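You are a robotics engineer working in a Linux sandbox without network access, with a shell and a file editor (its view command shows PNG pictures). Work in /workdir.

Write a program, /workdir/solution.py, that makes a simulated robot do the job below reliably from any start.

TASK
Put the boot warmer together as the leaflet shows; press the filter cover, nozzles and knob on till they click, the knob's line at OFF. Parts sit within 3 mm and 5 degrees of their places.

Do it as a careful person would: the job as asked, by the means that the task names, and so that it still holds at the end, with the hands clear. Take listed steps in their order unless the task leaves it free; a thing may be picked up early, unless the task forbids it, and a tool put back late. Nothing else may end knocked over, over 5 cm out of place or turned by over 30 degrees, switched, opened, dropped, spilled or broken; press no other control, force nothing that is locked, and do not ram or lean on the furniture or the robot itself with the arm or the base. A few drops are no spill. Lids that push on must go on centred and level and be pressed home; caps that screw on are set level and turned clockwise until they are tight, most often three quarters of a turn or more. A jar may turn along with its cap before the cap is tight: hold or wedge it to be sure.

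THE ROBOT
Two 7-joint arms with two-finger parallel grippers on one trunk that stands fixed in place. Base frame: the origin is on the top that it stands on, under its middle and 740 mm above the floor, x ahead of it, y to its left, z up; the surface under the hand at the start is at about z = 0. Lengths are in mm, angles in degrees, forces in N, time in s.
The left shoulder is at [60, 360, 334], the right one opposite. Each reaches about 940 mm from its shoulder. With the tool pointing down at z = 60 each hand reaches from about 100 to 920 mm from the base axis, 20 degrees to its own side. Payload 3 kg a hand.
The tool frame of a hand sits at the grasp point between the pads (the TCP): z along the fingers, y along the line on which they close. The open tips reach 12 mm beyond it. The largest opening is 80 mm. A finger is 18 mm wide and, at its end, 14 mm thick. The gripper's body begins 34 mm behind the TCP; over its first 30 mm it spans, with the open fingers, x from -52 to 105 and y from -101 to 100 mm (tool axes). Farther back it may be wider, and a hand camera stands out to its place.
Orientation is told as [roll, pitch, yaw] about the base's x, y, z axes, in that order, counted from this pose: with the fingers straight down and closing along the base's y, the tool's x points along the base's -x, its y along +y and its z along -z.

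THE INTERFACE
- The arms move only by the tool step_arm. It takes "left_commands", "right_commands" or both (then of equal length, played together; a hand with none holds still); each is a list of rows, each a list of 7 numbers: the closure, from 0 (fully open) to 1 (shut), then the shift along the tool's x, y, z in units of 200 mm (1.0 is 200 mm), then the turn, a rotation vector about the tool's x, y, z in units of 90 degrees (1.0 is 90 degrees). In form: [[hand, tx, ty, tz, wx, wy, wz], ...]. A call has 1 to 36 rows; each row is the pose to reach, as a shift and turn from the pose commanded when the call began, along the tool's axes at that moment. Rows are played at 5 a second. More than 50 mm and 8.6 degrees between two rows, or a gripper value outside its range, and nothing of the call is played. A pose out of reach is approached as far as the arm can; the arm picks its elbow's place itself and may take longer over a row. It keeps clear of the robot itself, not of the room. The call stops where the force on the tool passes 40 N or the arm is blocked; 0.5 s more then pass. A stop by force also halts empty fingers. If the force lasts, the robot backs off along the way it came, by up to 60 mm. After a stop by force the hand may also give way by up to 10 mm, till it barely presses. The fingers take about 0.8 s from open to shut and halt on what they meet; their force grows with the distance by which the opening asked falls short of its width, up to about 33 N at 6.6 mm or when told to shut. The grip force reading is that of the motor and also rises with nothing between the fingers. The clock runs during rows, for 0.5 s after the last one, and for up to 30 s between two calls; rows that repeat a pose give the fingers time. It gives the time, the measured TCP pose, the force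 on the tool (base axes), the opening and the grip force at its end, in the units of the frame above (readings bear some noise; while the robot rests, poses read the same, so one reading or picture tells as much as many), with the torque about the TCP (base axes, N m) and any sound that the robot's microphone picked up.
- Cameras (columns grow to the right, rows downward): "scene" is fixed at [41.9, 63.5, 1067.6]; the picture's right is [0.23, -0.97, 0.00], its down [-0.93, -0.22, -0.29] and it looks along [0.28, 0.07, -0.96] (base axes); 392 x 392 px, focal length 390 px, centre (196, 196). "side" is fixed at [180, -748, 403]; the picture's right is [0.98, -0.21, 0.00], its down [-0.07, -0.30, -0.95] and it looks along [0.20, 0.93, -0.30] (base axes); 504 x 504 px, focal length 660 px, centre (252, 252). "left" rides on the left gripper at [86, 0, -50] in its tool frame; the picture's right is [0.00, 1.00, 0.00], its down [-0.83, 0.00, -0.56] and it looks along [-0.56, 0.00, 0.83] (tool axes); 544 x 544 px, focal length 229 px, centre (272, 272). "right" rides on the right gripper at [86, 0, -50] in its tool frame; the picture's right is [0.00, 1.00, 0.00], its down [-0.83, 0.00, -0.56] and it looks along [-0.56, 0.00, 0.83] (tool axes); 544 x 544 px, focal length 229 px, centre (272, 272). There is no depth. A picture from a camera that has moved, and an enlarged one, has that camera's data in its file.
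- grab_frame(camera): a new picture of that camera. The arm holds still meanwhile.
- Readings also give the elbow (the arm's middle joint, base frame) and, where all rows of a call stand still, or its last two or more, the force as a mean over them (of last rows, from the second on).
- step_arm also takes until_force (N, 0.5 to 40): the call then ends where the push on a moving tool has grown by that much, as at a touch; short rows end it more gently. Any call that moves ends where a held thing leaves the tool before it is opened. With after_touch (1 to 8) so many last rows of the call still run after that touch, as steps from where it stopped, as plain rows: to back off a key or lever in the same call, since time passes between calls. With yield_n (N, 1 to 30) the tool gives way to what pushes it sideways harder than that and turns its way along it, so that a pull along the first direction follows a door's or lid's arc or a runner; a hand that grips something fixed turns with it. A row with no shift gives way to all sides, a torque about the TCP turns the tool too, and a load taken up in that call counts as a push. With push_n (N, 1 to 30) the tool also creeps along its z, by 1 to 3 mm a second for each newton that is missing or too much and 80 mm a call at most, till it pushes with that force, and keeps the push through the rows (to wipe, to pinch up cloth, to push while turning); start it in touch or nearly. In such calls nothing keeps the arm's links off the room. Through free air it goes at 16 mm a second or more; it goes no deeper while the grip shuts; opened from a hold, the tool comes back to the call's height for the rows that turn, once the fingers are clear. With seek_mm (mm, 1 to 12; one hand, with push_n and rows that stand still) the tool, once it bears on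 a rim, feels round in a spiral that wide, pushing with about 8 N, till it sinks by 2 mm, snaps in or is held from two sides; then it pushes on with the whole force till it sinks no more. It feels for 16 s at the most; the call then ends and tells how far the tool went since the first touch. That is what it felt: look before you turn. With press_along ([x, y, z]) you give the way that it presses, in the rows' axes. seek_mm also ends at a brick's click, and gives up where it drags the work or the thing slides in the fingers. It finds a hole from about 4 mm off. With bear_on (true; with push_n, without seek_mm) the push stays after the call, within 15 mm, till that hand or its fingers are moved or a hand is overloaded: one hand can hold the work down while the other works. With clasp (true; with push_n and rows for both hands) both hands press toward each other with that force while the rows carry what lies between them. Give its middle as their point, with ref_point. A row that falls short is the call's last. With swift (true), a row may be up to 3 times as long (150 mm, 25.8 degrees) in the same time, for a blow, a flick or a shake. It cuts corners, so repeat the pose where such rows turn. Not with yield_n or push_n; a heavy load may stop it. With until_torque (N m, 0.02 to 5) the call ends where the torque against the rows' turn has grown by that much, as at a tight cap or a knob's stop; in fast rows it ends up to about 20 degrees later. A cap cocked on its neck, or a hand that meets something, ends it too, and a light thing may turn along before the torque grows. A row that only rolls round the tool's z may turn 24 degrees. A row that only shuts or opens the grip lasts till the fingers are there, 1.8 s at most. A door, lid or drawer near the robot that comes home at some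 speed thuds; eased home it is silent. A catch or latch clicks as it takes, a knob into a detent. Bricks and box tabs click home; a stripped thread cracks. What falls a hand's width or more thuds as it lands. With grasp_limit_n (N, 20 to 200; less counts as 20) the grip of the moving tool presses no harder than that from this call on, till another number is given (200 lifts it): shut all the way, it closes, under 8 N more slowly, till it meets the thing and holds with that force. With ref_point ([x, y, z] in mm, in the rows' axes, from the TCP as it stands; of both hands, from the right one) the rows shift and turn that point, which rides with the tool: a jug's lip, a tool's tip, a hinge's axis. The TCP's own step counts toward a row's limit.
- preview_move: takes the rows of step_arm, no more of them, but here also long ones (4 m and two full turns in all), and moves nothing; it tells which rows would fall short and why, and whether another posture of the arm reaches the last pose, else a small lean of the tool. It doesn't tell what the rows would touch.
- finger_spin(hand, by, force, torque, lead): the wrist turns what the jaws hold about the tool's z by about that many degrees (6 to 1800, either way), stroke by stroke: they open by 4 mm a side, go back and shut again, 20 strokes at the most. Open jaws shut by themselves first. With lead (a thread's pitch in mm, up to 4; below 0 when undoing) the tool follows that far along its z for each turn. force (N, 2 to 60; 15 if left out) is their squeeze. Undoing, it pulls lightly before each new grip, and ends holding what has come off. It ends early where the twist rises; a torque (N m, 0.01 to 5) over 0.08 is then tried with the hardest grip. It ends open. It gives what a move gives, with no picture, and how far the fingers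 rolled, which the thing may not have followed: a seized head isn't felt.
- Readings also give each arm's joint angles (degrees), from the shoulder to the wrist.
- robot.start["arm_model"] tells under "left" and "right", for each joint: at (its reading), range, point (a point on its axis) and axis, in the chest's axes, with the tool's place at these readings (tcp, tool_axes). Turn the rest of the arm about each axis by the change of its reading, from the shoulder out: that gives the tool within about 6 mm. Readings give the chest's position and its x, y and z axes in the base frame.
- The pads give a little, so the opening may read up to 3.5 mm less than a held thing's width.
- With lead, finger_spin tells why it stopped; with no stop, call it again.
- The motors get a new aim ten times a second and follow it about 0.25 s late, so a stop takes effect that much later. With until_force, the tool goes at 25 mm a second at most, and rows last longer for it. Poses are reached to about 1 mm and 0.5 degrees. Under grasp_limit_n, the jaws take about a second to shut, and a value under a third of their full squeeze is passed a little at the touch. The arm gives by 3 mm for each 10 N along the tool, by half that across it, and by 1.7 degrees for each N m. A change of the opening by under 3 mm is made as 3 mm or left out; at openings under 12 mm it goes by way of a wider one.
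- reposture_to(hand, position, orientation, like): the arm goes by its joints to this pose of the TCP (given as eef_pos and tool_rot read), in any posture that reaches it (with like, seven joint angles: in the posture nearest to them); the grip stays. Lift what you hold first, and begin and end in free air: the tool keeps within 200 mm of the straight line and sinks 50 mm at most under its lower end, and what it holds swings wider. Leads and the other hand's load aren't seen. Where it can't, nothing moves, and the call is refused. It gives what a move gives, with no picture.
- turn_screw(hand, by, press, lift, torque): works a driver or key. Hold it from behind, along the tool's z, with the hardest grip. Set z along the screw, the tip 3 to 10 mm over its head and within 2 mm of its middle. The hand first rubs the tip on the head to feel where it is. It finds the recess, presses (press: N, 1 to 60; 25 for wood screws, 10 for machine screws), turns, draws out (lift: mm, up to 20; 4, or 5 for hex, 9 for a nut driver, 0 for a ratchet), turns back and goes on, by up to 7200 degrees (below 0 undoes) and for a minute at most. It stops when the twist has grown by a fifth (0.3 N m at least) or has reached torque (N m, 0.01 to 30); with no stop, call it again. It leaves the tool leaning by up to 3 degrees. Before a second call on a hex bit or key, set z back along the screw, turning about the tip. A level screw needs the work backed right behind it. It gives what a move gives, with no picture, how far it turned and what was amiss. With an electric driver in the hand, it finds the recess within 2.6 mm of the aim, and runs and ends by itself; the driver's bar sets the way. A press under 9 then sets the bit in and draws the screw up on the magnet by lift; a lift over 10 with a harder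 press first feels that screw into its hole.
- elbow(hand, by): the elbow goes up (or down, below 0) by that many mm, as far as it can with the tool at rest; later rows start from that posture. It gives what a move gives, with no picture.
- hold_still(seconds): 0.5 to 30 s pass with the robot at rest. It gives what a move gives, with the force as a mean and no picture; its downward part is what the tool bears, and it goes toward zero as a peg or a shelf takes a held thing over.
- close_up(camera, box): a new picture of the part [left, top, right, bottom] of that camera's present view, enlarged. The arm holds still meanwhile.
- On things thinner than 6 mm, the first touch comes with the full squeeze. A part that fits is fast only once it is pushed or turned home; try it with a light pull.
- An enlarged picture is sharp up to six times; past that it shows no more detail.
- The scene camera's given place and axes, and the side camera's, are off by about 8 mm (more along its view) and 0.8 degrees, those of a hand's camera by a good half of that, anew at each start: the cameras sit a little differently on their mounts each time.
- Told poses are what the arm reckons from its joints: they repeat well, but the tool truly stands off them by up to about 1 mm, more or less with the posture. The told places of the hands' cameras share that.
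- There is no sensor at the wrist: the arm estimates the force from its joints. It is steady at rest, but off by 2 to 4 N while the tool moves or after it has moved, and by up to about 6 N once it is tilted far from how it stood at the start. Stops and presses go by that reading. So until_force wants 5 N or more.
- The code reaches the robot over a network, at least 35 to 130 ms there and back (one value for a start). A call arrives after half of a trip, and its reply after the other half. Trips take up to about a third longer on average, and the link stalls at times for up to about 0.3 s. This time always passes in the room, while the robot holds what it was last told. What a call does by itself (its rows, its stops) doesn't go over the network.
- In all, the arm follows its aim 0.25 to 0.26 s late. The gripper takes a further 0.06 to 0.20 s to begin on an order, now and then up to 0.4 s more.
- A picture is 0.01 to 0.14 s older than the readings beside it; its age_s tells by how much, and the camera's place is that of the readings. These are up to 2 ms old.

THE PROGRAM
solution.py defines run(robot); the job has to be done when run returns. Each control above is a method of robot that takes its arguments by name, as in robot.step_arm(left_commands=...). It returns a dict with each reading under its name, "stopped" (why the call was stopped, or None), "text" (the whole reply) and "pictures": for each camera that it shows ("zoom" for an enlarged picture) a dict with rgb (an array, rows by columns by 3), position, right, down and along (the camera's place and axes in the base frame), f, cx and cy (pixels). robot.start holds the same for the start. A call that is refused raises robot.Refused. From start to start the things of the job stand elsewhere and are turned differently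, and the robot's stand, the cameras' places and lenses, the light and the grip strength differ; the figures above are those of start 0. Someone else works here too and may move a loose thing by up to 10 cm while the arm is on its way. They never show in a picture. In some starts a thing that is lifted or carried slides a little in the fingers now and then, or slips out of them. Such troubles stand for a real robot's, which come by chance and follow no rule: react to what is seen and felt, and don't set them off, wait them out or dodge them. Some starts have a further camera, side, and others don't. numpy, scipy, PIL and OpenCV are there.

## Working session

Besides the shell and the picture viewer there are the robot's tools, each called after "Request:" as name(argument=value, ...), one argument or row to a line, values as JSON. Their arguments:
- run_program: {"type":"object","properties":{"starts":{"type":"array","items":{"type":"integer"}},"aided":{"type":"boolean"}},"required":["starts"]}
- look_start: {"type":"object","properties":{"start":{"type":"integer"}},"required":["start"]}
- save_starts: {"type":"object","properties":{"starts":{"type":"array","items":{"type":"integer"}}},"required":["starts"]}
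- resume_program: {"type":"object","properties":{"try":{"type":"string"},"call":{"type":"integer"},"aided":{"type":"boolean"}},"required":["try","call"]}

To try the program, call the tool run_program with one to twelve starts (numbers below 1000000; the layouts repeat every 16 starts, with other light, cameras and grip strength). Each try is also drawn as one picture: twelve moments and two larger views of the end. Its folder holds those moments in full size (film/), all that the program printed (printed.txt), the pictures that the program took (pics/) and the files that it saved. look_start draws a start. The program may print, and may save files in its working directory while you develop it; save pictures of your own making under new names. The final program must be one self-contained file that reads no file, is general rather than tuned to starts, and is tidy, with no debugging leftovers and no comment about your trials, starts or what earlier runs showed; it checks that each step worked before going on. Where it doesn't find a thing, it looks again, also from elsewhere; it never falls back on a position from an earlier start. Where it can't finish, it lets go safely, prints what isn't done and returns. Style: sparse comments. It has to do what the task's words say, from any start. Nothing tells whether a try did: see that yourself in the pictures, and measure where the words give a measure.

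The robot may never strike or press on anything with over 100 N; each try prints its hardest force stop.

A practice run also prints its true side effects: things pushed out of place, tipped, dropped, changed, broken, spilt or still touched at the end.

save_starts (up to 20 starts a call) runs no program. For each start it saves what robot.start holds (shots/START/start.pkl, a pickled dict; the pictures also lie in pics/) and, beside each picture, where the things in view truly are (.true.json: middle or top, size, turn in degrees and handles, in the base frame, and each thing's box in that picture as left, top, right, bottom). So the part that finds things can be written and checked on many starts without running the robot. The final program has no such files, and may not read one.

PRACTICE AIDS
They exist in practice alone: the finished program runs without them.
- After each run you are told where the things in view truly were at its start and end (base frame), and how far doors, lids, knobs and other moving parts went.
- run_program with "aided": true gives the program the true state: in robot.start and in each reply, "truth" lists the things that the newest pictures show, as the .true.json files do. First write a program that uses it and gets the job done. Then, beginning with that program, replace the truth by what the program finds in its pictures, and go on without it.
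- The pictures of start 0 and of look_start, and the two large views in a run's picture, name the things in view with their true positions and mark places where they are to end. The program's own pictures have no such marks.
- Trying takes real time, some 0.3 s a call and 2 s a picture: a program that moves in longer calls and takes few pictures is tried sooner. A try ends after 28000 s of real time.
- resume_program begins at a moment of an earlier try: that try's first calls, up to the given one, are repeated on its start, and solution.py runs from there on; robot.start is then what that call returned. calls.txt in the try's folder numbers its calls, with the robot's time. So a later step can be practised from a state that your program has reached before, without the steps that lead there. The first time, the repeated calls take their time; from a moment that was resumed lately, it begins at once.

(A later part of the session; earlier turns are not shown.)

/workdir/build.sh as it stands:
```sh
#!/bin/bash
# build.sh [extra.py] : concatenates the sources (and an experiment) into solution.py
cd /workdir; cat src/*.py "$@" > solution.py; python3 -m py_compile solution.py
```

```bash
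cd /workdir; cat src/e_vision.py
```

```text
# ---------------------------------------------------------------- pictures

# Log ratios of red and of blue to green, and log brightness, all against the table's wood; then their spreads.
PALETTE = {"wood": [(0.0, 0.0, -0.1, 0.035, 0.045, 0.35), (-0.035, 0.07, 0.2, 0.03, 0.04, 0.17)],
           "brown": [(0.16, -0.03, -0.5, 0.045, 0.09, 0.25), (0.2, -0.13, -0.9, 0.05, 0.09, 0.3)],
           "white": [(-0.12, 0.22, 0.1, 0.04, 0.06, 0.38)],
           "dark": [(-0.175, 0.325, -0.8, 0.035, 0.04, 0.5), (-0.07, 0.18, -1.5, 0.08, 0.11, 0.45)],
           "orange": [(0.43, -0.46, -0.55, 0.09, 0.2, 0.45)], "red": [(0.7, 0.13, -0.35, 0.24, 0.14, 0.55)],
           "blue": [(-0.64, 0.84, -0.45, 0.13, 0.13, 0.6)], "teal": [(-0.85, 0.27, -0.35, 0.2, 0.09, 0.6)],
           "yellow": [(0.1, -0.75, -0.1, 0.07, 0.3, 0.4)]}
LABEL = {name: number for number, name in enumerate([*PALETTE, "hidden"])}


class Camera:
    def __init__(self, mount=None):
        self.mount = mount          # its told pose in the tool's frame
        self.error = np.zeros(6)    # how it truly sits: a shift in mm and a turn in degrees
        self.wood = np.array([0.19, -0.29, 4.8])


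def nudge(offset):
    return pose(offset[:3], Rotation.from_rotvec(offset[3:], degrees=True).as_matrix())


def told_pose(picture):
    axes = np.array([picture["right"], picture["down"], picture["along"]]).T
    return pose(picture["position"], Rotation.from_matrix(axes).as_matrix())


def sample(image, pixels):
    grid = (pixels - 0.5).astype(np.float32).reshape(len(pixels), -1, 2)
    values = cv2.remap(image, grid, None, cv2.INTER_LINEAR, borderMode=cv2.BORDER_REPLICATE)
    return values.reshape(pixels.shape[:-1] + image.shape[2:])


class View:
    """A picture, with the camera that took it and the robot's own solids and spheres as they stood."""

    def __init__(self, picture, camera, hand=(), arms=np.zeros((0, 4))):
        self.rgb, self.camera, self.hand, self.arms = np.float32(picture["rgb"]), camera, hand, arms
        self.told, self.f = told_pose(picture), picture["f"]
        self.centre = np.array([picture["cx"], picture["cy"]])
        self.size = np.array(self.rgb.shape[1::-1])

    @property
    def T(self):
        return self.told @ nudge(self.camera.error)

    def project(self, points):
        T = self.T
        p = (points - T[:3, 3]) @ T[:3, :3]
        return self.centre + self.f * p[..., :2] / np.maximum(p[..., 2:], 1.0)

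    def rays(self, pixels):
        T = self.T
        return (pixels - self.centre) / self.f @ T[:3, :2].T + T[:3, 2]

    def coarse_rays(self):
        axes = [(np.arange(n // 4) + 0.5) * n / (n // 4) for n in self.size]
        return self.rays(np.stack(np.meshgrid(*axes), -1))

    def behind_robot(self, rays):
        eye = self.T[:3, 3]
        near = np.linalg.norm(self.arms[:, :3] - eye, axis=1) < self.arms[:, 3] + 10
        centres, radii = self.arms[~near, :3] - eye, self.arms[~near, 3]
        along = unit(rays) @ centres.T
        hidden = ((along > 0) & ((centres ** 2).sum(1) - along ** 2 < radii ** 2)).any(-1)
        return hidden | covered(eye, rays, self.hand, 1.5)

    def shows(self, points, solids, margin=4.0):
        """Which of the points are in the picture, with neither the robot nor the solids before them."""
        eye, pixels = self.T[:3, 3], self.project(points)
        inside = ((pixels > margin) & (pixels < self.size - margin)).all(-1) & ((points - eye) @ self.T[:3, 2] > 15)
        return inside & ~covered(eye, points - eye, [*solids, *self.hand], 1.5, 1.0)

    def tones(self):
        r, g, b = np.moveaxis(np.log(cv2.GaussianBlur(self.rgb, (0, 0), 0.7) + 3), -1, 0)
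        return np.stack([r - g, b - g, (r + g + b) / 3], -1)

    def balance(self):
        """Learns from this picture how its camera shows the table."""
        tones = self.tones[::3, ::3].reshape(-1, 3)
        tones = tones[(abs(tones[:, :2] - (0.19, -0.3)) < 0.19).all(1)]
        warmth = tones[:, 0] - tones[:, 1]
        near = warmth > 0.3
        if near.sum() > self.size.prod() / 150:
            near &= warmth >= np.percentile(warmth[near], 60)
            for _ in range(3):
                self.camera.wood = np.median(tones[near], 0)
                near = np.linalg.norm(tones[:, :2] - self.camera.wood[:2], axis=1) < 0.08
        return self

    def shares(self):
        """How well each pixel fits each colour of the palette, as shares of 1."""
        tones = self.tones - np.float32(self.camera.wood)
        fits = [sum((1 + (((tones - shade[:3]) / shade[3:]) ** 2).sum(-1) / 8) ** -5.5 / shade[3:].prod() ** 0.5
                    for shade in np.float32(shades)) for shades in PALETTE.values()]
        return np.array(fits) / np.sum(fits, 0)

    def enlarged(self, mask):
        return cv2.resize(np.float32(mask), tuple(map(int, self.size))) > 0.3

    def labels(self):
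        return np.uint8(np.where(self.enlarged(self.behind_robot(self.coarse_rays())), LABEL["hidden"], self.shares.argmax(0)))


def covered(eye, rays, solids, grow=0.0, within=np.inf):
    hit = np.zeros(rays.shape[:-1], bool)
    for solid in solids:
        hit |= solid.entry(eye, rays, grow) < within
    return hit


def solids_of(things, *but):
    return [solid for thing in things if thing not in but for solid in thing.solids]


# ---------------------------------------------------------------- fitting shapes to edges

class Edges:
    """Edge points of a thing in its own frame, and the pixels at which a view shows them."""

    def __init__(self, view, points, pixels, normals, scale, sought):
        self.view, self.points, self.pixels, self.normals = view, points, pixels, normals
        self.scale, self.sought = scale, sought

    def misses(self, T):
        return ((self.view.project(place(T, self.points)) - self.pixels) * self.normals).sum(1) / self.scale


def profiles(image, pixels, normals, offsets):
    across = normals[:, None, ::-1] * (1, -1)
    lines = pixels[:, None] + offsets[:, None] * normals[:, None]
    return np.mean([sample(image, lines + side * across) for side in (-1.2, 0, 1.2)], 0)


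def summits(values, offsets):
    """Where each row of values peaks, and how high; 0 where that is at an end."""
    rows, best = np.arange(len(values)), values[:, 1:-1].argmax(1) + 1
    a, b, c = (values[rows, best + k] for k in (-1, 0, 1))
    shift = np.clip(0.5 * (a - c) / np.minimum(a - 2 * b + c, -1e-9), -1, 1)
    return offsets[best] + shift * (offsets[1] - offsets[0]), np.where((b >= a) & (b >= c), b, 0)


def outline(view, pieces, T, count):
    """Points spread along the outline of the convex pieces, and its outward normals in the picture."""
    hulls, points, normals = [], [], []
    for piece in pieces:
        pixels = view.project(place(T, piece))
        order = cv2.convexHull(np.float32(pixels), clockwise=False, returnPoints=False).ravel()
        hulls.append(np.float32(pixels[order]))
        sides = np.roll(pixels[order], -1, 0) - pixels[order]
        lengths = np.r_[0, np.linalg.norm(sides, axis=1).cumsum()]
        spacing = max(lengths[-1] / count, 2.0) if len(hulls) == 1 else spacing
        side, part = np.divmod(np.interp(np.arange(spacing / 2, lengths[-1], spacing), lengths, np.arange(len(lengths))), 1)
        side = side.astype(int)
        start, end = piece[order][side], np.roll(piece[order], -1, 0)[side]
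        points.append(start + part[:, None] * (end - start))
        normals.append(unit(sides[side][:, ::-1] * (1, -1)))
    owner = np.repeat(np.arange(len(pieces)), [len(p) for p in points])
    points, normals = np.vstack(points), np.vstack(normals)
    beyond = view.project(place(T, points)) + 1.5 * normals
    free = np.array([all(k == own or cv2.pointPolygonTest(hull, tuple(pixel), False) < 0 for k, hull in enumerate(hulls))
                     for own, pixel in zip(owner, beyond)], bool)
    return points[free], normals[free]


def outline_edges(view, thing, solids, reach):
    """Looks within reach (mm) of the thing's expected outline for where its colour ends."""
    T, kind = thing.T, thing.kind
    points, normals = outline(view, kind.pieces, T, 160 if kind.size.max() > 90 else 70)
    keep = view.shows(place(T, points), solids)
    points, normals = points[keep], normals[keep]
    if not len(points):
        return None
    pixels = view.project(place(T, points))
    scale = view.f / ((place(T, points) - view.T[:3, 3]) @ view.T[:3, 2])
    width, span = np.clip(0.8 * scale.mean(), 1.2, 4), np.clip(reach * scale.mean(), 2, 90)
    offsets = np.arange(-span - 2 * width, span + 2 * width + 0.1, 0.5)
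    likeness = profiles(view.shares[LABEL[kind.colour]], pixels, normals, offsets)
    fall = -gaussian_filter1d(likeness, 2 * width, order=1, mode="nearest") * 5 * width
    rough, height = summits(fall * (1 - 0.4 * (offsets / offsets[-1]) ** 2), offsets)
    pixels = pixels + rough[:, None] * normals
    near = np.arange(-3.5, 3.6, 0.5)
    slope = gaussian_filter1d(profiles(view.rgb, pixels, normals, near), 1.5, axis=1, order=1, mode="nearest")
    fine, contrast = summits(np.linalg.norm(slope, axis=2) * (1 - (near / 6) ** 2), near)
    pixels = pixels + np.where(contrast > 1, fine, 0)[:, None] * normals
    found = (height > 0.3) & (abs(rough) <= span + width)
    return Edges(view, points[found], pixels[found], normals[found], scale[found], len(points))


@functools.lru_cache(None)
def base_rims():
    """Edges of the light rims on the base, and the direction in which the light side lies from each."""
    points, ways = [], []
    circles = [(xy, r, z) for xy in SOCKETS for r, z in ((-20.9, 86), (16.4, 84.4))]
    for xy, r, z in circles + [(WELL, 23.1, 75.5), (WELL, -25.9, 75.5), (SHAFT, -2.3, 73.3)]:
        way = ring(1, 0, 48 if abs(r) > 5 else 16)
        points.append(abs(r) * way + (*xy, z))
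        ways.append(np.sign(r) * way)
    for xy, (a, b, sign), side in itertools.product(SLOTS, ((20.7, 9.7, 1), (24.4, 13.4, -1)), (-1, 1)):
        for way, middle, along, count in ((Y, b * Y, 0.85 * a * X, 14), (X, a * X, 0.7 * b * Y, 7)):
            points.append((*xy, 78) + side * middle + np.linspace(-along, along, count))
            ways.append(np.tile(sign * side * way, (count, 1)))
    return np.vstack(points), np.vstack(ways)


def rim_edges(view, base, solids, reach):
    points, ways = base_rims()
    keep = view.shows(place(base.T, points), solids)
    points, ways = points[keep], ways[keep]
    if not len(points):
        return None
    pixels, lighter, onward = (view.project(place(base.T, points + 0.1 * way)) for way in (0, ways, np.cross(Z, ways)))
    normals = unit((onward - pixels)[:, ::-1] * (1, -1))
    normals *= np.sign(((lighter - pixels) * normals).sum(1))[:, None]
    scale = view.f / ((place(base.T, points) - view.T[:3, 3]) @ view.T[:3, 2])
    span = np.clip(reach * scale.mean(), 2, 60) + 1
    offsets = np.arange(-span, span + 0.1, 0.5)
    light = profiles(np.log(view.rgb.mean(2) + 10), pixels, normals, offsets)
    rise = gaussian_filter1d(light, np.clip(0.4 * scale.mean(), 1.5, 3), order=1, mode="nearest")
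    shift, height = summits(rise, offsets)
    found = height > 0.008
    return Edges(view, points[found], (pixels + shift[:, None] * normals)[found], normals[found], scale[found], len(points))


def adjust(thing, measure, move, leeway, reaches, before=0.0):
    """Fits the offsets that `move` applies to the edges that `measure` finds, in ever narrower searches.

    Returns the share of the edge points sought that agree, and their number."""
    leeway, offsets = np.array(leeway, float), np.zeros(len(leeway))
    for reach in reaches:
        edges = [e for e in measure(reach) if e is not None]
        slack = max(reach / 4, 0.2)

        def misses(offsets):
            move(offsets)
            return np.concatenate([e.misses(thing.T) for e in edges] + [[]]) / slack

        now = misses(offsets)
        slopes = np.array([misses(offsets + step) - now for step in 1e-3 * np.diag(leeway)]).T / 1e-3
        step, pull = np.zeros(len(leeway)), 9.0
        for _ in range(8):
            weighted = slopes.T / (1 + (now + slopes @ step) ** 2)
            step = -np.linalg.solve(weighted @ slopes + pull * np.eye(len(step)),
                                    weighted @ now + pull * (before + offsets) / leeway)
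        offsets = offsets + step * leeway
        move(offsets)
    good = sum((abs(e.misses(thing.T)) < np.maximum(0.5, 0.8 / e.scale)).sum() for e in edges)
    return good / max(sum(e.sought for e in edges), 1), good


def slider(thing):
    """Moves the thing over the top that it stands on."""
    start, middle = thing.T, thing.middle

    def move(offsets):
        spin = offsets[2] if len(offsets) > 2 else 0.0
        thing.T = pose(middle + (*offsets[:2], 0), turn(Z, spin)) @ shifted(start, -middle)
    return move


def settle(thing, views, things, reaches=(7, 4, 2, 1.2)):
    """Fits the place of a resting thing to its outline."""
    solids = solids_of(things, thing)
    leeway = [10, 10] if thing.kind.round and abs(thing.T[2, 2]) > 0.9 else [10, 10, 10]
    return adjust(thing, lambda reach: [outline_edges(v, thing, solids, reach) for v in views], slider(thing), leeway, reaches)


def settle_base(base, views, things, reaches=(2.5, 1.5, 1, 0.7), leeway=(10, 10, 3)):
    solids = solids_of(things, base)
    return adjust(base, lambda reach: [rim_edges(v, base, solids, reach) for v in views], slider(base), leeway, reaches)


def settle_held(part, tool, view, things, reaches=(5, 3, 1.5, 1, 0.7)):
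    """Fits how the part sits between the pads: they let it slide in their plane and turn about their line."""
    grip, solids = np.linalg.inv(tool) @ part.T, solids_of(things, part)

    def move(offsets):
        part.T = tool @ nudge(np.r_[offsets[:3], 0, offsets[3], 0]) @ grip
    return adjust(part, lambda reach: [outline_edges(view, part, solids, reach)], move, (4, 1.5, 3, 3), reaches)


def knob_line(knob, view):
    """Turns the knob's frame so that its y runs along the white line on its top; False if none shows."""
    points = place(knob.T, np.array([ring(r, KNOB.height, 360) for r in np.linspace(6, 12, 9)]))
    pale = np.where(view.shows(points, []), -sample(view.tones[..., 0], view.project(points)), np.nan)
    pale = np.nan_to_num(pale - np.nanmedian(pale, 1, keepdims=True)).clip(0).mean(0)
    peak = gaussian_filter1d(pale, 5, mode="wrap").argmax()
    near = np.arange(peak - 16, peak + 17)
    weights = (pale[near % 360] - 0.4 * pale.max()).clip(0)
    if pale[peak] < 0.18 or (pale > pale[peak] / 2).sum() > 45:
        return False
    knob.T = knob.T @ pose(R=turn(Z, weights @ near / weights.sum() - 90))
    return True


def ring_end_down(tube, view):
    """Turns a lying tube's frame so that its foot is the end with the teal ring."""
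    over = pose(tube.kind.height * Z, turn(X, 180))

    def teal(T):
        points = place(T, np.array([ring(16, z) for z in np.arange(22.0, 33)]))
        facing = ((points - place(T, (0, 0, 27))) * (view.T[:3, 3] - points)).sum(-1) > 0
        return (sample(view.shares[LABEL["teal"]], view.project(points)) * facing).sum()

    tube.T = max(tube.T, tube.T @ over, key=teal)


def calibrate(base, views):
    """Fits the base's place together with how the cameras of the views sit on their mounts."""
    cameras = list(dict.fromkeys(view.camera for view in views))

    def stage(measure, reaches, T, errors):
        base.T = T
        slide = slider(base)

        def move(offsets):
            slide(offsets[:3])
            for camera, error in zip(cameras, errors + offsets[3:].reshape(-1, 6)):
                camera.error = error

        leeway = np.array([30, 30, 5] + [5, 5, 8, 0.5, 0.5, 0.5] * len(cameras))
        move(0 * leeway)
        share = adjust(base, lambda reach: [measure(view, base, [], reach) for view in views], move, leeway, reaches,
                       np.r_[0, 0, 0, errors.ravel()])[0]
        return share, base.T, np.array([camera.error for camera in cameras])

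    _, T, errors = stage(outline_edges, (30, 18, 10, 5, 3, 3), base.T, np.array([camera.error for camera in cameras]))
    flips = [stage(rim_edges, (3, 2, 1.5), T @ pose(R=turn(Z, flip)), errors) for flip in (0, 180)]
    return stage(rim_edges, (1.5, 1, 1, 1), *max(flips, key=lambda fit: fit[0])[1:])[0]


# ---------------------------------------------------------------- finding things

CELL = 4.0
GRID = np.stack(np.meshgrid(np.arange(-40, 740, CELL), np.arange(-800, 1100, CELL), 0.0), -1)[:, :, 0]


def cells(points):
    return (points[..., :2] - GRID[0, 0, :2]) / CELL


def footprint(points, shape=GRID.shape[:2]):
    mask = np.zeros(shape, np.uint8)
    return cv2.fillConvexPoly(mask, cv2.convexHull(np.int32(np.round(16 * points))), 1, shift=4)


def grown(mask, by):
    size = 2 * round(abs(by) / CELL) + 1
    disc = cv2.getStructuringElement(cv2.MORPH_ELLIPSE, (size, size))
    return (cv2.dilate if by > 0 else cv2.erode)(np.uint8(mask), disc) > 0


def mean_over(image, mask):
    return cv2.filter2D(np.float32(image), -1, np.float32(mask) / max(mask.sum(), 1), borderType=cv2.BORDER_CONSTANT)


class Chart:
    """What a set of views says about the space over the table, leaving out what known things account for."""

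    def __init__(self, views, fixtures=()):
        self.views, self.labels = views, [view.labels.copy() for view in views]
        self.rays = [view.coarse_rays() for view in views]
        self.things = []
        self.wood = (self.layers(0.0) == LABEL["wood"]).any(0)
        patches = cv2.findNonZero(np.uint8(grown(grown(self.wood, -12), 12)))
        self.table = footprint(patches[:, 0]) > 0 if patches is not None else self.wood
        self.ground = self.wood | ~self.table
        for view, rays, labels in zip(views, self.rays, self.labels):
            eye = view.T[:3, 3]
            spots = cells(eye - rays * eye[2] / np.minimum(rays[..., 2:], -1e-3))
            floor = view.enlarged(sample(np.float32(self.table), np.clip(spots, -1, 1e4) + 0.5) < 0.5)
            labels[floor & (labels == LABEL["white"])] = LABEL["hidden"]
        fixtures = [solid for solid in fixtures if solid is not TABLE]
        self.account_for(fixtures, PALETTE.keys() - {"wood"})
        for solid in fixtures:
            self.ground |= solid.distance(GRID + 60 * Z) < 25

    def layers(self, z):
        """The label that each view shows for each cell at this height."""
        layers = []
        for view, labels in zip(self.views, self.labels):
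            T = view.T
            lens = np.array([[view.f, 0, view.centre[0] - 0.5], [0, view.f, view.centre[1] - 0.5], [0, 0, 1]])
            plane = lens @ T[:3, :3].T @ np.array([CELL * X, CELL * Y, GRID[0, 0] + z * Z - T[:3, 3]]).T
            layer = cv2.warpPerspective(labels, plane, GRID.shape[1::-1], borderValue=LABEL["hidden"],
                                        flags=cv2.INTER_NEAREST | cv2.WARP_INVERSE_MAP)
            rows, columns = np.ogrid[:len(layer), :layer.shape[1]]
            layer[plane[2, 0] * columns + plane[2, 1] * rows < 20 - plane[2, 2]] = LABEL["hidden"]
            layers.append(layer)
        return np.array(layers)

    def account_for(self, solids, colours):
        for view, rays, labels in zip(self.views, self.rays, self.labels):
            mask = view.enlarged(covered(view.T[:3, 3], rays, solids, 2.0))
            labels[mask & np.isin(labels, [LABEL[colour] for colour in colours])] = LABEL["hidden"]

    def add(self, thing):
        self.things.append(thing)
        self.account_for(thing.solids, {LEAFLET: PALETTE, BOARD: []}.get(thing.kind, [thing.kind.colour]))
        self.ground |= grown(footprint(cells(place(thing.T, np.vstack(thing.kind.pieces)))), 8)

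    def votes(self, colour, z):
        """From 1 where all views show the colour at this height, to -1 where all see through to the table."""
        worth = np.zeros(len(LABEL), np.float32)
        worth[[LABEL["wood"], LABEL["brown"]]] = -1
        worth[LABEL[colour]] = 1
        layers = self.layers(z)
        return worth[layers].sum(0) / np.maximum((layers != LABEL["hidden"]).sum(0), 0.4 * len(layers))

    def floors(self, kind):
        on_board = np.zeros_like(self.wood)
        for board in [thing for thing in self.things if thing.kind is BOARD and kind in KIT]:
            on_board = board.solids[0].distance(GRID + 8 * Z) < 1
            yield BOARD.height, on_board
        yield 0.0, self.table & ~on_board

    def candidates(self, kind, stances, bias):
        """The poses, each a stance shifted over the table or the peg board, that fit the views best."""
        votes, found = functools.lru_cache(None)(lambda z: self.votes(kind.colour, z)), []
        for stance in stances:
            solid, points = kind.solids[0].at(stance), place(stance, np.vstack(kind.pieces))
            top = kind.height if kind is LEAFLET else 2 * solid.centre[2]
            half = int(abs(points[:, :2]).max() / CELL) + 5
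            steps = np.arange(-half, half + 1) * CELL
            patch = np.stack(np.meshgrid(steps, steps, 0.0), -1)[:, :, 0]
            heights = np.round(top * np.array([0.3, 0.7] if top < 70 else [0.12, 0.37, 0.62, 0.87]))
            foot = footprint(points[:, :2] / CELL + half, patch.shape[:2]) > 0
            around = mean_over(self.ground, grown(foot, 12) & ~grown(foot, 4)) - 1 + bias
            if kind not in KIT:
                around += 0.3 - mean_over(self.wood, foot & ~grown(foot, -12))
            for floor, allowed in self.floors(kind):
                inside = [mean_over(votes(z + floor), solid.distance(patch + z * Z) < -2) for z in heights]
                score = np.where(allowed, np.mean(inside, 0) + around, -1)
                for _ in range(3):
                    cell = np.unravel_index(score.argmax(), score.shape)
                    found.append((score[cell], shifted(stance, GRID[cell] + floor * Z)))
                    cv2.circle(score, tuple(map(int, cell[::-1])), 7, -1, -1)
        return sorted(found, key=lambda entry: -entry[0])

    def find(self, kind, stances, least, bias=0.0):
        """Adds the thing of this kind that shows best where there is room for it; None if there is none."""
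        solids = solids_of(self.things)
        for score, T in self.candidates(kind, stances, bias):
            if score < least:
                return None
            if room(place(T[None], kind.shell), solids)[0] > -7:
                thing = Thing(kind, T)
                thing.score = score
                thing.fit = settle(thing, self.views, self.things, (7, 4, 2, 1.2) if kind in KIT else (14, 7, 4, 2))
                self.add(thing)
                return thing

    def clutter(self):
        """Boxes round whatever else hides the table."""
        holes = grown(grown(~self.ground, 4), -4)
        count, patches, boxes, _ = cv2.connectedComponentsWithStats(np.uint8(grown(grown(holes, -8), 8)))
        heights = np.zeros(GRID.shape[:2])
        for z in np.arange(12.0, 289, 12):
            heights[(heights == z - 12) & ~(self.layers(z) == LABEL["wood"]).any(0)] = z
        return [Solid(GRID[y, x] - (2, 2, 0), GRID[y + h - 1, x + w - 1] + (2, 2, 6 + np.percentile(heights[patches == k], 97)))
                for k, (x, y, w, h, _) in enumerate(boxes) if k]


def stances(kind, yaws, R=np.eye(3)):
    return [kind.resting(turn(Z, yaw) @ R) for yaw in yaws]


def usual_stances(kind):
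    if kind is LEAFLET:
        return [pose(R=turn(Z, yaw)) for yaw in range(-120, -59, 3)]
    upright = stances(kind, (0,) if kind.round else range(0, 90 if kind is BOARD else 180, 6 if kind is BASE else 15))
    return upright + stances(kind, range(0, 180, 9), turn(Y, 90)) if kind in TUBES else upright
```

```bash
cd /workdir; cat src/f_robot.py src/g_task.py exp/debug.py
```

```text
# ---------------------------------------------------------------- the robot's controls

class Trouble(Exception):
    """A step did not go as planned."""


class Arms:
    def __init__(self, robot):
        self.robot, self.reading = robot, dict(robot.start)
        self.plan = Planner(robot.start)
        self.closure = dict.fromkeys(HANDS, 0.0)
        pictures = robot.start["pictures"]
        self.cameras = {hand: Camera(np.linalg.inv(self.tool(hand)) @ told_pose(pictures[hand])) for hand in HANDS}
        self.cameras["scene"] = Camera()
        self.full = {hand: pictures[hand] for hand in HANDS}
        self.held = self.load = None

    def call(self, control, **arguments):
        try:
            reply = getattr(self.robot, control)(**arguments)
        except self.robot.Refused as refusal:
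            raise Trouble(f"{control} was refused: {refusal}") from None
        self.reading.update(reply)
        for hand in HANDS:
            self.plan.q[hand] = np.array(self.reading[hand + "_joint angles"], float)
        return reply

    def tool(self, hand):
        R = Rotation.from_euler("xyz", self.reading[hand + "_tool_rot"], degrees=True).as_matrix()
        return pose(self.reading[hand + "_eef_pos"], R @ TOOL_DOWN)

    def gap(self, hand):
        return self.reading[hand + "_finger_gap"]

    def rows(self, hand, goal, stride=30.0, rest=0):
        T = self.tool(hand)
        shift = (goal[:3, 3] - T[:3, 3]) @ T[:3, :3]
        spin = Rotation.from_matrix(T[:3, :3].T @ goal[:3, :3]).as_rotvec(degrees=True)
        count = int(np.clip(np.ceil(max(np.linalg.norm(shift) / stride, np.linalg.norm(spin) / 6)), 1, 36 - rest))
        parts = np.minimum(np.arange(1, count + rest + 1) / count, 1)
        return {hand + "_commands": [[self.closure[hand], *map(float, np.r_[shift / 200, spin / 90] * k)] for k in parts]}

    def glide(self, hand, goal, stride=30.0, rest=0, **options):
        """Moves the tool along a straight line."""
        return self.call("step_arm", **self.rows(hand, goal, stride, rest), **options)

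    def jaws(self, hand, gap, **options):
        self.closure[hand] = float(np.clip(1 - gap / 80, 0, 1))
        return self.glide(hand, self.tool(hand), rest=2, **options)

    def swing(self, hand, q, T):
        orientation = Rotation.from_matrix(T[:3, :3] @ TOOL_DOWN).as_euler("xyz", degrees=True)
        reply = self.call("reposture_to", hand=hand, position=T[:3, 3].tolist(), orientation=orientation.tolist(),
                          like=q.tolist())
        if reply["stopped"]:
            raise Trouble(f"the {hand} arm was stopped on its way: {reply['stopped']}")

    def astray(self, hand, q):
        chain = self.plan.chains[hand]
        return np.linalg.norm((chain.spheres(self.plan.q[hand]) - chain.spheres(q))[chain.link > 2], axis=1).max() > 25

    def travel(self, hand, goal):
        """Takes the arm through free air to the posture."""
        chain = self.plan.chains[hand]
        for _ in range(4):
            route = self.plan.route(hand, goal, self.gap(hand), self.held, self.load)
            if route is None:
                break
            stops = [q for a, b in zip([self.plan.q[hand], *route], route)
                     for q in np.linspace(a, b, 2 + int(abs(a - b).max() / 35))[1:]]
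            for q in stops:
                self.swing(hand, q, chain.forward(q))
                if self.astray(hand, q):
                    break
            else:
                return
        raise Trouble(f"no clear way for the {hand} arm")

    def park(self, hand):
        if self.astray(hand, PARKED[hand]):
            self.travel(hand, PARKED[hand])

    def screens(self, hand):
        own = [solid.at(self.tool(hand)) for solid in fingers(self.gap(hand)) + PALM[:2]] if hand in HANDS else []
        balls = [(ball, radius) for h, chain in self.plan.chains.items()
                 for ball, radius, link in zip(chain.spheres(self.plan.q[h]), chain.radii, chain.link)
                 if h != hand or link < 6]
        return own, np.array([(*ball, radius) for ball, radius in balls])

    def picture(self, hand, points=None, margin=6.0):
        """A picture of the hand's camera; with points, an enlarged one of the part that shows them."""
        camera, screens = self.cameras[hand], self.screens(hand)
        if points is None:
            return View(self.call("grab_frame", camera=hand)["pictures"][hand], camera, *screens).balance()
        whole = View(self.full[hand], camera, *screens)
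        whole.told = self.tool(hand) @ camera.mount
        pixels = np.clip(whole.project(points), 0, whole.size)
        low, high = pixels.min(0), pixels.max(0)
        half = np.clip((high - low).max() / 2 + margin, whole.size.min() / 12, whole.size.min() / 2)
        middle = np.clip((low + high) / 2, half, whole.size - half)
        box = np.r_[middle - half, middle + half].tolist()
        return View(self.call("close_up", camera=hand, box=box)["pictures"]["zoom"], camera, *screens)

    def aim(self, hand, eye, target, spins):
        """Brings the hand's camera to the eye point or near it, facing the target; False if it can't."""
        mount, shoulder = self.cameras[hand].mount, self.plan.chains[hand].shoulder
        gaze = mount[:3, :3] @ turn(X, 15) @ Z
        own = unit(Y - gaze * gaze[1])
        inward = unit((shoulder - eye) * (1, 1, 0)) * np.sign(np.linalg.norm((shoulder - eye)[:2]) - 400)
        poses, handicaps = [], []
        for shift, (rank, spin) in itertools.product((0, 60, 130, 200), enumerate(spins)):
            at = eye + shift * inward
            ahead, across = unit(target - at), turn(Z, spin) @ Y
            across = unit(across - ahead * (across @ ahead))
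            R = np.array([across, np.cross(ahead, across), ahead]).T @ np.array([own, np.cross(gaze, own), gaze])
            poses.append(pose(at - R @ mount[:3, 3], R))
            handicaps.append(shift / 15 + 0.4 * rank)
        q = self.plan.reach(hand, np.array(poses), handicaps)
        if q is not None:
            self.park(other_hand(hand))
            self.travel(hand, q)
            self.call("hold_still", seconds=0.5)
        return q is not None


# ---------------------------------------------------------------- the job

ANY_SPIN = (0, 180, 25, -25, 155, -155, 60, -60, 120, -120)
# From the base's middle, for the left hand: the eye, the point looked at, and the tool's turns to choose from.
VIEWPOINTS = [((-140, 370, 480), (-100, 290, 0), ANY_SPIN), ((90, 390, 480), (60, 300, 0), ANY_SPIN),
              ((70, 40, 450), (35, 12, 0), (0, 20, -20, 180)), ((-110, 90, 420), (-55, 27, 0), (70, 90, 50, 110, -70, -90))]
SEARCH_ORDER = (NOZZLE, FILTER, CARTRIDGE, KNOB, LONG_TUBE, COVER, SHORT_TUBE)


def shell_of(thing):
    return place(thing.T, np.vstack(thing.kind.pieces))


class Job:
    def __init__(self, robot):
        self.arms = Arms(robot)
        self.plan = self.arms.plan
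        self.steps = leaflet_steps()

    def seat(self, step):
        return self.plan.base.T @ step.seat

    def follow_base(self):
        for step in self.steps:
            if step.part:
                step.part.T = self.seat(step)

    def look_round(self, middle, close=False):
        """Pictures from both hands all round the place; with close, enlarged ones of its middle too."""
        views, zooms = [], []
        for hand, side in zip(HANDS, (1, -1)):
            for eye, target, spins in VIEWPOINTS:
                if self.arms.aim(hand, middle + np.multiply(eye, (1, side, 1)), middle + np.multiply(target, (1, side, 1)),
                                 side * np.array(spins)):
                    views.append(self.arms.picture(hand))
                    if close and eye[1] < 200:
                        zooms.append(self.arms.picture(hand, shell_of(self.plan.base)))
        return views, zooms

    def begin(self):
        arms, plan = self.arms, self.plan
        for hand in HANDS:
            arms.glide(hand, shifted(arms.tool(hand), 120 * Z))
        for hand in HANDS:
            arms.park(hand)
        plan.base = Chart([arms.picture("scene")]).find(BASE, usual_stances(BASE), 0.4)
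        if not plan.base:
            plan.base = Chart(self.look_round(400 * X)[0], plan.fixtures).find(BASE, usual_stances(BASE), 0.4)
        if not plan.base:
            raise Trouble("the warmer's base is nowhere to be seen")
        views, zooms = self.look_round(plan.base.T[:3, 3], True)
        if calibrate(plan.base, zooms + views) < 0.35:
            raise Trouble("the base's rims can't be made out")
        plan.home = plan.base.T
        self.take_stock(views)

    def take_stock(self, views):
        plan = self.plan
        chart = Chart(views, plan.fixtures)
        fitted = [step.part for step in self.steps if step.part]
        for thing in (plan.base, *fitted):
            chart.add(thing)
        bias = -np.maximum(np.linalg.norm(GRID - plan.base.T[:3, 3], axis=-1) - 350, 0) / 700
        chart.find(LEAFLET, usual_stances(LEAFLET), 0.05, bias)
        chart.find(BOARD, usual_stances(BOARD), 0.4, bias)
        for kind in SEARCH_ORDER:
            for _ in range(KIT[kind] - sum(part.kind is kind for part in fitted)):
                chart.find(kind, usual_stances(kind), 0.3, bias)
        plan.things, plan.unseen = chart.things, chart.clutter()
        bare = chart.wood & grown(chart.table, -45) & (np.linalg.norm(GRID - plan.base.T[:3, 3], axis=-1) < 480)
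        plan.bare_table = GRID[::5, ::5][bare[::5, ::5]]
        for part in plan.loose():
            if part.kind is KNOB or not part.upright:
                self.inspect(part)

    def inspect(self, part):
        for hand in sorted(HANDS, key=lambda h: abs(np.linalg.norm(part.middle - self.plan.chains[h].shoulder) - 450)):
            if self.arms.aim(hand, part.middle * (1, 1, 0) + 380 * Z, part.middle, ANY_SPIN):
                view = self.arms.picture(hand, shell_of(part))
                settle(part, [view], self.plan.things)
                if part.kind is KNOB:
                    return knob_line(part, view)
                return ring_end_down(part, view)

    def pick(self, transfer):
        arms, plan, part = self.arms, self.plan, transfer.part
        hand, grasp = transfer.pick.hand, transfer.pick.grasp
        arms.park(other_hand(hand))
        arms.jaws(hand, grasp.gap)
        arms.travel(hand, transfer.pick.q_above)
        arms.glide(hand, shifted(part.T @ grasp.T, STAND_OFF * Z), rest=2)
        view = arms.picture(hand, shell_of(part), 15)
        share, count = settle(part, [view], plan.things, (6, 3, 1.5, 1, 0.7))
        if part.kind is KNOB:
            knob_line(part, view)
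        T = part.T @ grasp.T
        arms.glide(hand, shifted(T, (STAND_OFF - 10) * Z))
        if arms.glide(hand, T, 10, 1, until_force=10)["stopped"]:
            raise Trouble("the hand met something")
        arms.jaws(hand, 0)
        if not -5 < arms.gap(hand) - grasp.width < 2:
            raise Trouble("no hold")
        grip = np.linalg.inv(arms.tool(hand)) @ part.T
        grip[1, 3] -= place(grip, part.kind.middle)[0, 1]
        arms.held, arms.load = part, place(grip, part.kind.shell)
        arms.glide(hand, shifted(arms.tool(hand), STAND_OFF * Z), 15)
        return grip

    def fit(self, step, transfer, grip):
        arms, plan, part = self.arms, self.plan, transfer.part
        hand = transfer.pick.hand
        spin = pose(R=turn(Z, transfer.put.grasp.spin - transfer.pick.grasp.spin))
        arms.travel(hand, transfer.put.q_above)
        arms.glide(hand, shifted(self.seat(step) @ spin @ np.linalg.inv(grip), (step.depth + HOVER) * Z), rest=2)
        part.T = arms.tool(hand) @ grip
        settle_base(plan.base, [arms.picture(hand)], plan.things)
        self.follow_base()
        arms.glide(hand, shifted(self.seat(step) @ spin @ np.linalg.inv(grip), (step.depth + 8) * Z), rest=2)
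        part.T = arms.tool(hand) @ grip
        mouth = place(self.seat(step), ring(32, step.depth))
        view = arms.picture(hand, np.vstack([mouth, shell_of(part)]))
        settle_held(part, arms.tool(hand), view, [])
        if step.kind is not NOZZLE:
            settle_base(plan.base, [view], plan.things, (1.5, 1, 0.7), (2, 2, 0.2))
        self.follow_base()
        if part.kind is KNOB:
            knob_line(part, view)
        grip = np.linalg.inv(arms.tool(hand)) @ part.T
        home = self.seat(step) @ spin @ np.linalg.inv(grip)
        arms.glide(hand, shifted(home, (step.depth + 4) * Z), rest=2)
        arms.glide(hand, shifted(home, -3 * Z), 3, until_force=8)
        down = (-Z @ arms.tool(hand)[:3, :3]).tolist()
        if arms.tool(hand)[2, 3] - home[2, 3] > step.depth - 4:
            arms.glide(hand, arms.tool(hand), rest=8, push_n=25 if step.clicks else 10, seek_mm=4, press_along=down)
        elif step.clicks or arms.tool(hand)[2, 3] - home[2, 3] > 1.5:
            arms.glide(hand, arms.tool(hand), rest=8, push_n=28, press_along=down)
        arms.jaws(hand, transfer.put.grasp.gap)
        arms.held = arms.load = None
        step.part, part.fitted = part, True
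        self.follow_base()
        arms.glide(hand, shifted(arms.tool(hand), (step.depth + HOVER) * Z), 15)

    def put_down(self, transfer, grip):
        arms, part, hand = self.arms, transfer.part, transfer.pick.hand
        spin = pose(R=turn(Z, transfer.put.grasp.spin - transfer.pick.grasp.spin))
        T = transfer.goal @ spin @ np.linalg.inv(grip)
        arms.travel(hand, transfer.put.q_above)
        arms.glide(hand, shifted(T, 12 * Z), 15)
        arms.glide(hand, shifted(T, -4 * Z), 3, until_force=6)
        part.T = transfer.goal @ spin
        arms.jaws(hand, transfer.put.grasp.gap)
        arms.held = arms.load = None
        arms.glide(hand, shifted(arms.tool(hand), STAND_OFF * Z), 15)

    def advance(self, step):
        seat = self.seat(step)
        transfer = self.plan.next_transfer(step, seat)
        if not transfer or not transfer.put:
            raise Trouble(f"no way to get at the {step.kind.name}")
        grip = self.pick(transfer)
        if transfer.goal is seat:
            self.fit(step, transfer, grip)
        else:
            self.put_down(transfer, grip)

    def run(self):
        self.begin()
        for step in self.steps:
            while not step.part:
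                self.advance(step)
        for hand in HANDS:
            self.arms.park(hand)


def run(robot):
    try:
        Job(robot).run()
    except Trouble as trouble:
        print(trouble)


# ---- development logging
import time as _time, pickle as _pickle
np.set_printoptions(precision=1, suppress=True, linewidth=220)
_LOG = open('debug.txt', 'w', buffering=1)
def _say(*a): print(*a, file=_LOG)
_N = [0]; _ARMS = []
_call = Arms.call
def _logged(self, control, **k):
    if not _ARMS: _ARMS.append(self)
    _N[0] += 1
    try: r = _call(self, control, **k)
    except Trouble as e: _say(f'#{_N[0]}', e); raise
    h = k.get('hand') or ('left' if 'left_commands' in k else 'right')
    opts = {a: b for a, b in k.items() if not a.endswith('commands') and a not in ('position', 'orientation', 'like', 'hand', 'box', 'press_along')}
    if control == 'step_arm' or r.get('stopped') or r.get('heard'):
        _say(f"  #{_N[0]} t{r['clock']} {control[:4]} {h[0]}", opts or '', self.tool(h)[:3, 3], 'F', np.array(r[h + '_ft_force']), 'gap', self.gap(h), r[h + '_gripper_force'],
             str(r.get('stopped') or '')[:70], ('HEARD ' + str(r['heard'])) if r.get('heard') else '', r.get(f'the {h} tool went since the first touch', ''))
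    return r
Arms.call = _logged
def _overlay(view, things, name):
    im = np.ascontiguousarray(np.clip(255 * (view.rgb / 255) ** 0.75, 0, 255).astype(np.uint8))
    for th in things:
        pts = base_rims()[0] if th.kind is BASE else outline(view, th.kind.pieces, th.T, 70)[0]
        for u in view.project(place(th.T, pts)):
            if abs(u).max() < 3000: cv2.circle(im, tuple(((u - .5) * 16).astype(int).tolist()), 14, (255, 255, 0), -1, cv2.LINE_AA, 4)
    cv2.imwrite(f'v{_N[0]:03d}_{name}.png', im[..., ::-1])
def _wrap_fit(name):
    f = globals()[name]
    def g(thing, *a, **k):
        T0 = thing.T; r = f(thing, *a, **k)
        views = [x for x in a if isinstance(x, View)] or a[0]
        if len(views) == 1:
            rv = Rotation.from_matrix(thing.T[:3, :3] @ T0[:3, :3].T).as_rotvec(degrees=True)
            _say(f'  {name} {thing.kind.name} ->', thing.T[:3, 3], 'by', thing.T[:3, 3] - T0[:3, 3], rv, np.round(r, 2).tolist() if r is not None else '')
            _overlay(views[0], [thing], name)
        return r
    globals()[name] = g
for _n in ('settle', 'settle_base', 'settle_held', 'knob_line', 'ring_end_down'): _wrap_fit(_n)
_next = Planner.next_transfer
def _next_logged(self, step, seat, *a, **k):
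    t0 = _time.time(); t = _next(self, step, seat, *a, **k)
    _say(f'== #{_N[0]}', step.kind.name, t and (t.part.kind.name, t.part.middle, 'FIT' if t.goal is seat else t.goal[:3, 3], t.pick.hand, 'tilt', t.pick.grasp.tilt, 'z', round(t.pick.grasp.T[2, 3]), 'cost', round(t.cost)), round(_time.time() - t0), 's')
    return t
Planner.next_transfer = _next_logged
_stock = Job.take_stock
def _stock_logged(self, *a, **k):
    r = _stock(self, *a, **k)
    _say(f'STOCK #{_N[0]}', ' '.join(f"{t.kind.name.split()[-1][:4]}{t.middle.round().astype(int)}{getattr(t, 'score', 0):.2f}" for t in self.plan.things if not t.fitted))
    _say('  cams', *[self.arms.cameras[h].error for h in HANDS])
    return r
Job.take_stock = _stock_logged
_init = Trouble.__init__
def _trouble(self, *a): _say(f'TROUBLE #{_N[0]}', *a); _init(self, *a)
Trouble.__init__ = _trouble
```

```bash
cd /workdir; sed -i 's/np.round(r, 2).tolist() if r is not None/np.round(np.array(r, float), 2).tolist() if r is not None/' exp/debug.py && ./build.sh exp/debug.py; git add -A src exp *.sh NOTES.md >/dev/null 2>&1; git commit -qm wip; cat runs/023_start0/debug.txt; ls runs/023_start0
```

```text
  #1 t1.4 step l  [341.7 453.1 447.9] F [ 0.5 -0.2 -0.6] gap 80.0 0.1   
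  #2 t2.7 step r  [482.7  49.3 491.6] F [-1.   0.3  1.7] gap 80.0 0.1   
  settle warmer base -> [368.1 128.3  -3. ] by [-7.9  4.3  0. ] [0.  0.  2.1] [0.66, 107.0]
  settle timer knob -> [282.9 -68.7   0. ] by [ 0.5 -0.4  0. ] [0. 0. 0.] [0.46, 32.0]
calls.txt
debug.txt
film
film.png
pics
printed.txt
solution.py
v008_settle.png
v051_settle.pngbash: git: command not found
```

Request:
run_program(
  starts=[0],
)

```text
start 0: the program ran to its end; ended at 80 s after 60 calls; force stops 0; side effects: bd filter is still touched; picture: runs/024_start0/film.png
truly, at the start (base frame, mm): warmer base middle [362.0, 135.0, 43.0], turned -88.0 degrees; long tube middle [215.0, 473.0, 80.0], turned -73.0 degrees; long tube middle [380.0, 480.0, 80.0], turned -34.0 degrees; short tube middle [467.0, 420.0, 50.0], turned -5.0 degrees; short tube middle [485.0, 74.0, 50.0], turned 74.0 degrees; charcoal cartridge middle [233.0, 304.0, 21.0], turned 122.0 degrees; charcoal cartridge middle [275.0, 390.0, 21.0], turned -83.0 degrees; air filter middle [169.0, 231.0, 12.0], turned 66.0 degrees; nozzle middle [355.0, -102.0, 21.0], turned 13.0 degrees; nozzle middle [339.0, -199.0, 21.0], turned 8.0 degrees; nozzle middle [429.0, -97.0, 21.0], turned -107.0 degrees; nozzle middle [460.0, -220.0, 21.0], turned 50.0 degrees; filter cover middle [188.0, 94.0, 14.0], turned 146.0 degrees; timer knob middle [282.0, -69.0, 10.0], turned -32.0 degrees; leaflet middle [617.0, 115.0, 133.0], turned -90.0 degrees; peg board middle [378.0, 380.0, 18.0], turned -90.0 degrees
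truly, at the end (base frame, mm): warmer base middle [362.0, 135.0, 43.0], turned -88.0 degrees; long tube middle [215.0, 473.0, 80.0], turned -73.0 degrees; long tube middle [380.0, 480.0, 80.0], turned -34.0 degrees; short tube middle [467.0, 420.0, 50.0], turned -5.0 degrees; short tube middle [485.0, 74.0, 50.0], turned 74.0 degrees; charcoal cartridge middle [233.0, 304.0, 21.0], turned 122.0 degrees; charcoal cartridge middle [275.0, 390.0, 21.0], turned -83.0 degrees; air filter middle [169.0, 231.0, 12.0], turned 64.0 degrees; nozzle middle [355.0, -102.0, 21.0], turned 13.0 degrees; nozzle middle [339.0, -199.0, 21.0], turned 8.0 degrees; nozzle middle [429.0, -97.0, 21.0], turned -107.0 degrees; nozzle middle [460.0, -220.0, 21.0], turned 50.0 degrees; filter cover middle [188.0, 94.0, 14.0], turned 146.0 degrees; timer knob middle [282.0, -69.0, 10.0], turned -32.0 degrees; peg board middle [378.0, 380.0, 18.0], turned -90.0 degrees
no hold
```

```bash
cd /workdir; cat runs/024_start0/debug.txt; ls runs/024_start0; cat tile.py
```

```text
  #1 t1.4 step l  [341.8 453.1 448.3] F [ 0.4  0.1 -0.2] gap 80.0 0.1   
  #2 t2.7 step r  [482.9  49.3 491.4] F [-1.1  0.2  1.6] gap 80.0 0.1   
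  settle warmer base -> [368.1 128.3  -3. ] by [-7.9  0.3  0. ] [0.  0.  2.1] [0.64, 103.0]
  settle timer knob -> [282.6 -68.8   0. ] by [ 0.4 -0.4  0. ] [0. 0. 0.] [0.46, 32.0]
  knob_line timer knob -> [282.6 -68.8   0. ] by [0. 0. 0.] [  0.    0.  -30.4] 1.0
STOCK #51 base[361 134  42]0.82 leaf[591 114 132]0.35 boar[378 377   8]1.07 nozz[ 355 -101   21]1.00 nozz[ 339 -198   21]1.00 nozz[428 -96  21]1.00 nozz[ 459 -219   21]0.97 filt[169 230  12]0.99 cart[234 303  21]0.98 cart[276 390  21]0.98 knob[283 -69  10]0.89 tube[380 479  80]0.79 tube[215 472  80]0.67 cove[188  93  14]0.96 tube[466 418  50]0.91 tube[485  74  50]0.72
  cams [ 1.5 -7.3  7.2  0.  -0.1  0.6] [-1.6  0.3 -4.2 -0.3  0.4  0.6]
== #51 air filter ('air filter', array([169.4, 230.3,  12. ]), 'FIT', 'right', 'tilt', 0, 'z', 28, 'cost', 12) 3 s
  #52 t68.1 step r  [346.8 -69.  304.1] F [-1.7  1.6  0.2] gap 58.9 0.0   
  #56 t74.0 step r  [169.6 230.6  82.2] F [-0.9  0.4  1.4] gap 58.9 0.0   
  settle air filter -> [167.7 232.5   0. ] by [-1.7  2.2  0. ] [0. 0. 0.] [0.57, 40.0]
  #58 t74.9 step r  [168.3 232.5  73.3] F [-1.4  0.2  1.7] gap 58.9 0.1   
  #59 t77.5 step r {'until_force': 10} [167.  232.3  26.8] F [-1.5  0.2  1.3] gap 58.9 0.1   
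  #60 t79.8 step r  [167.2 232.3  27.1] F [-1.1  0.2  1.5] gap 21.9 30.2   
TROUBLE #60 no hold
calls.txt
debug.txt
film
film.png
pics
printed.txt
solution.py
v008_settle.png
v051_knob_line.png
v051_settle.png
v057_settle.png
import sys,cv2,numpy as np
# tile.py out cols size files...
out,cols,size=sys.argv[1],int(sys.argv[2]),int(sys.argv[3])
ims=[]
for f in sys.argv[4:]:
    im=cv2.imread(f)
    h,w=im.shape[:2]; s=size/max(h,w)
    im=cv2.resize(im,(int(round(w*s)),int(round(h*s))),interpolation=cv2.INTER_AREA if s<1 else cv2.INTER_CUBIC)
    c=np.zeros((size,size,3),np.uint8); c[:im.shape[0],:im.shape[1]]=im
    cv2.putText(c,f.split('/')[-1][:-4],(4,14),0,0.45,(0,255,255),1)
    ims.append(c)
while len(ims)%cols: ims.append(np.zeros_like(ims[0]))
cv2.imwrite(out,np.vstack([np.hstack(ims[i:i+cols]) for i in range(0,len(ims),cols)]))
```

View /workdir/runs/024_start0/film.png

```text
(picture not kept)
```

```bash
cd /workdir; python3 tile.py /tmp/t.png 3 500 runs/024_start0/v051_settle.png runs/024_start0/v057_settle.png runs/024_start0/v008_settle.png; ls runs/024_start0/pics | tail -8
```

```text
054_right.json
054_right.png
055_zoom.json
055_zoom.png
060_zoom.json
060_zoom.png
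068_zoom.json
068_zoom.png
```

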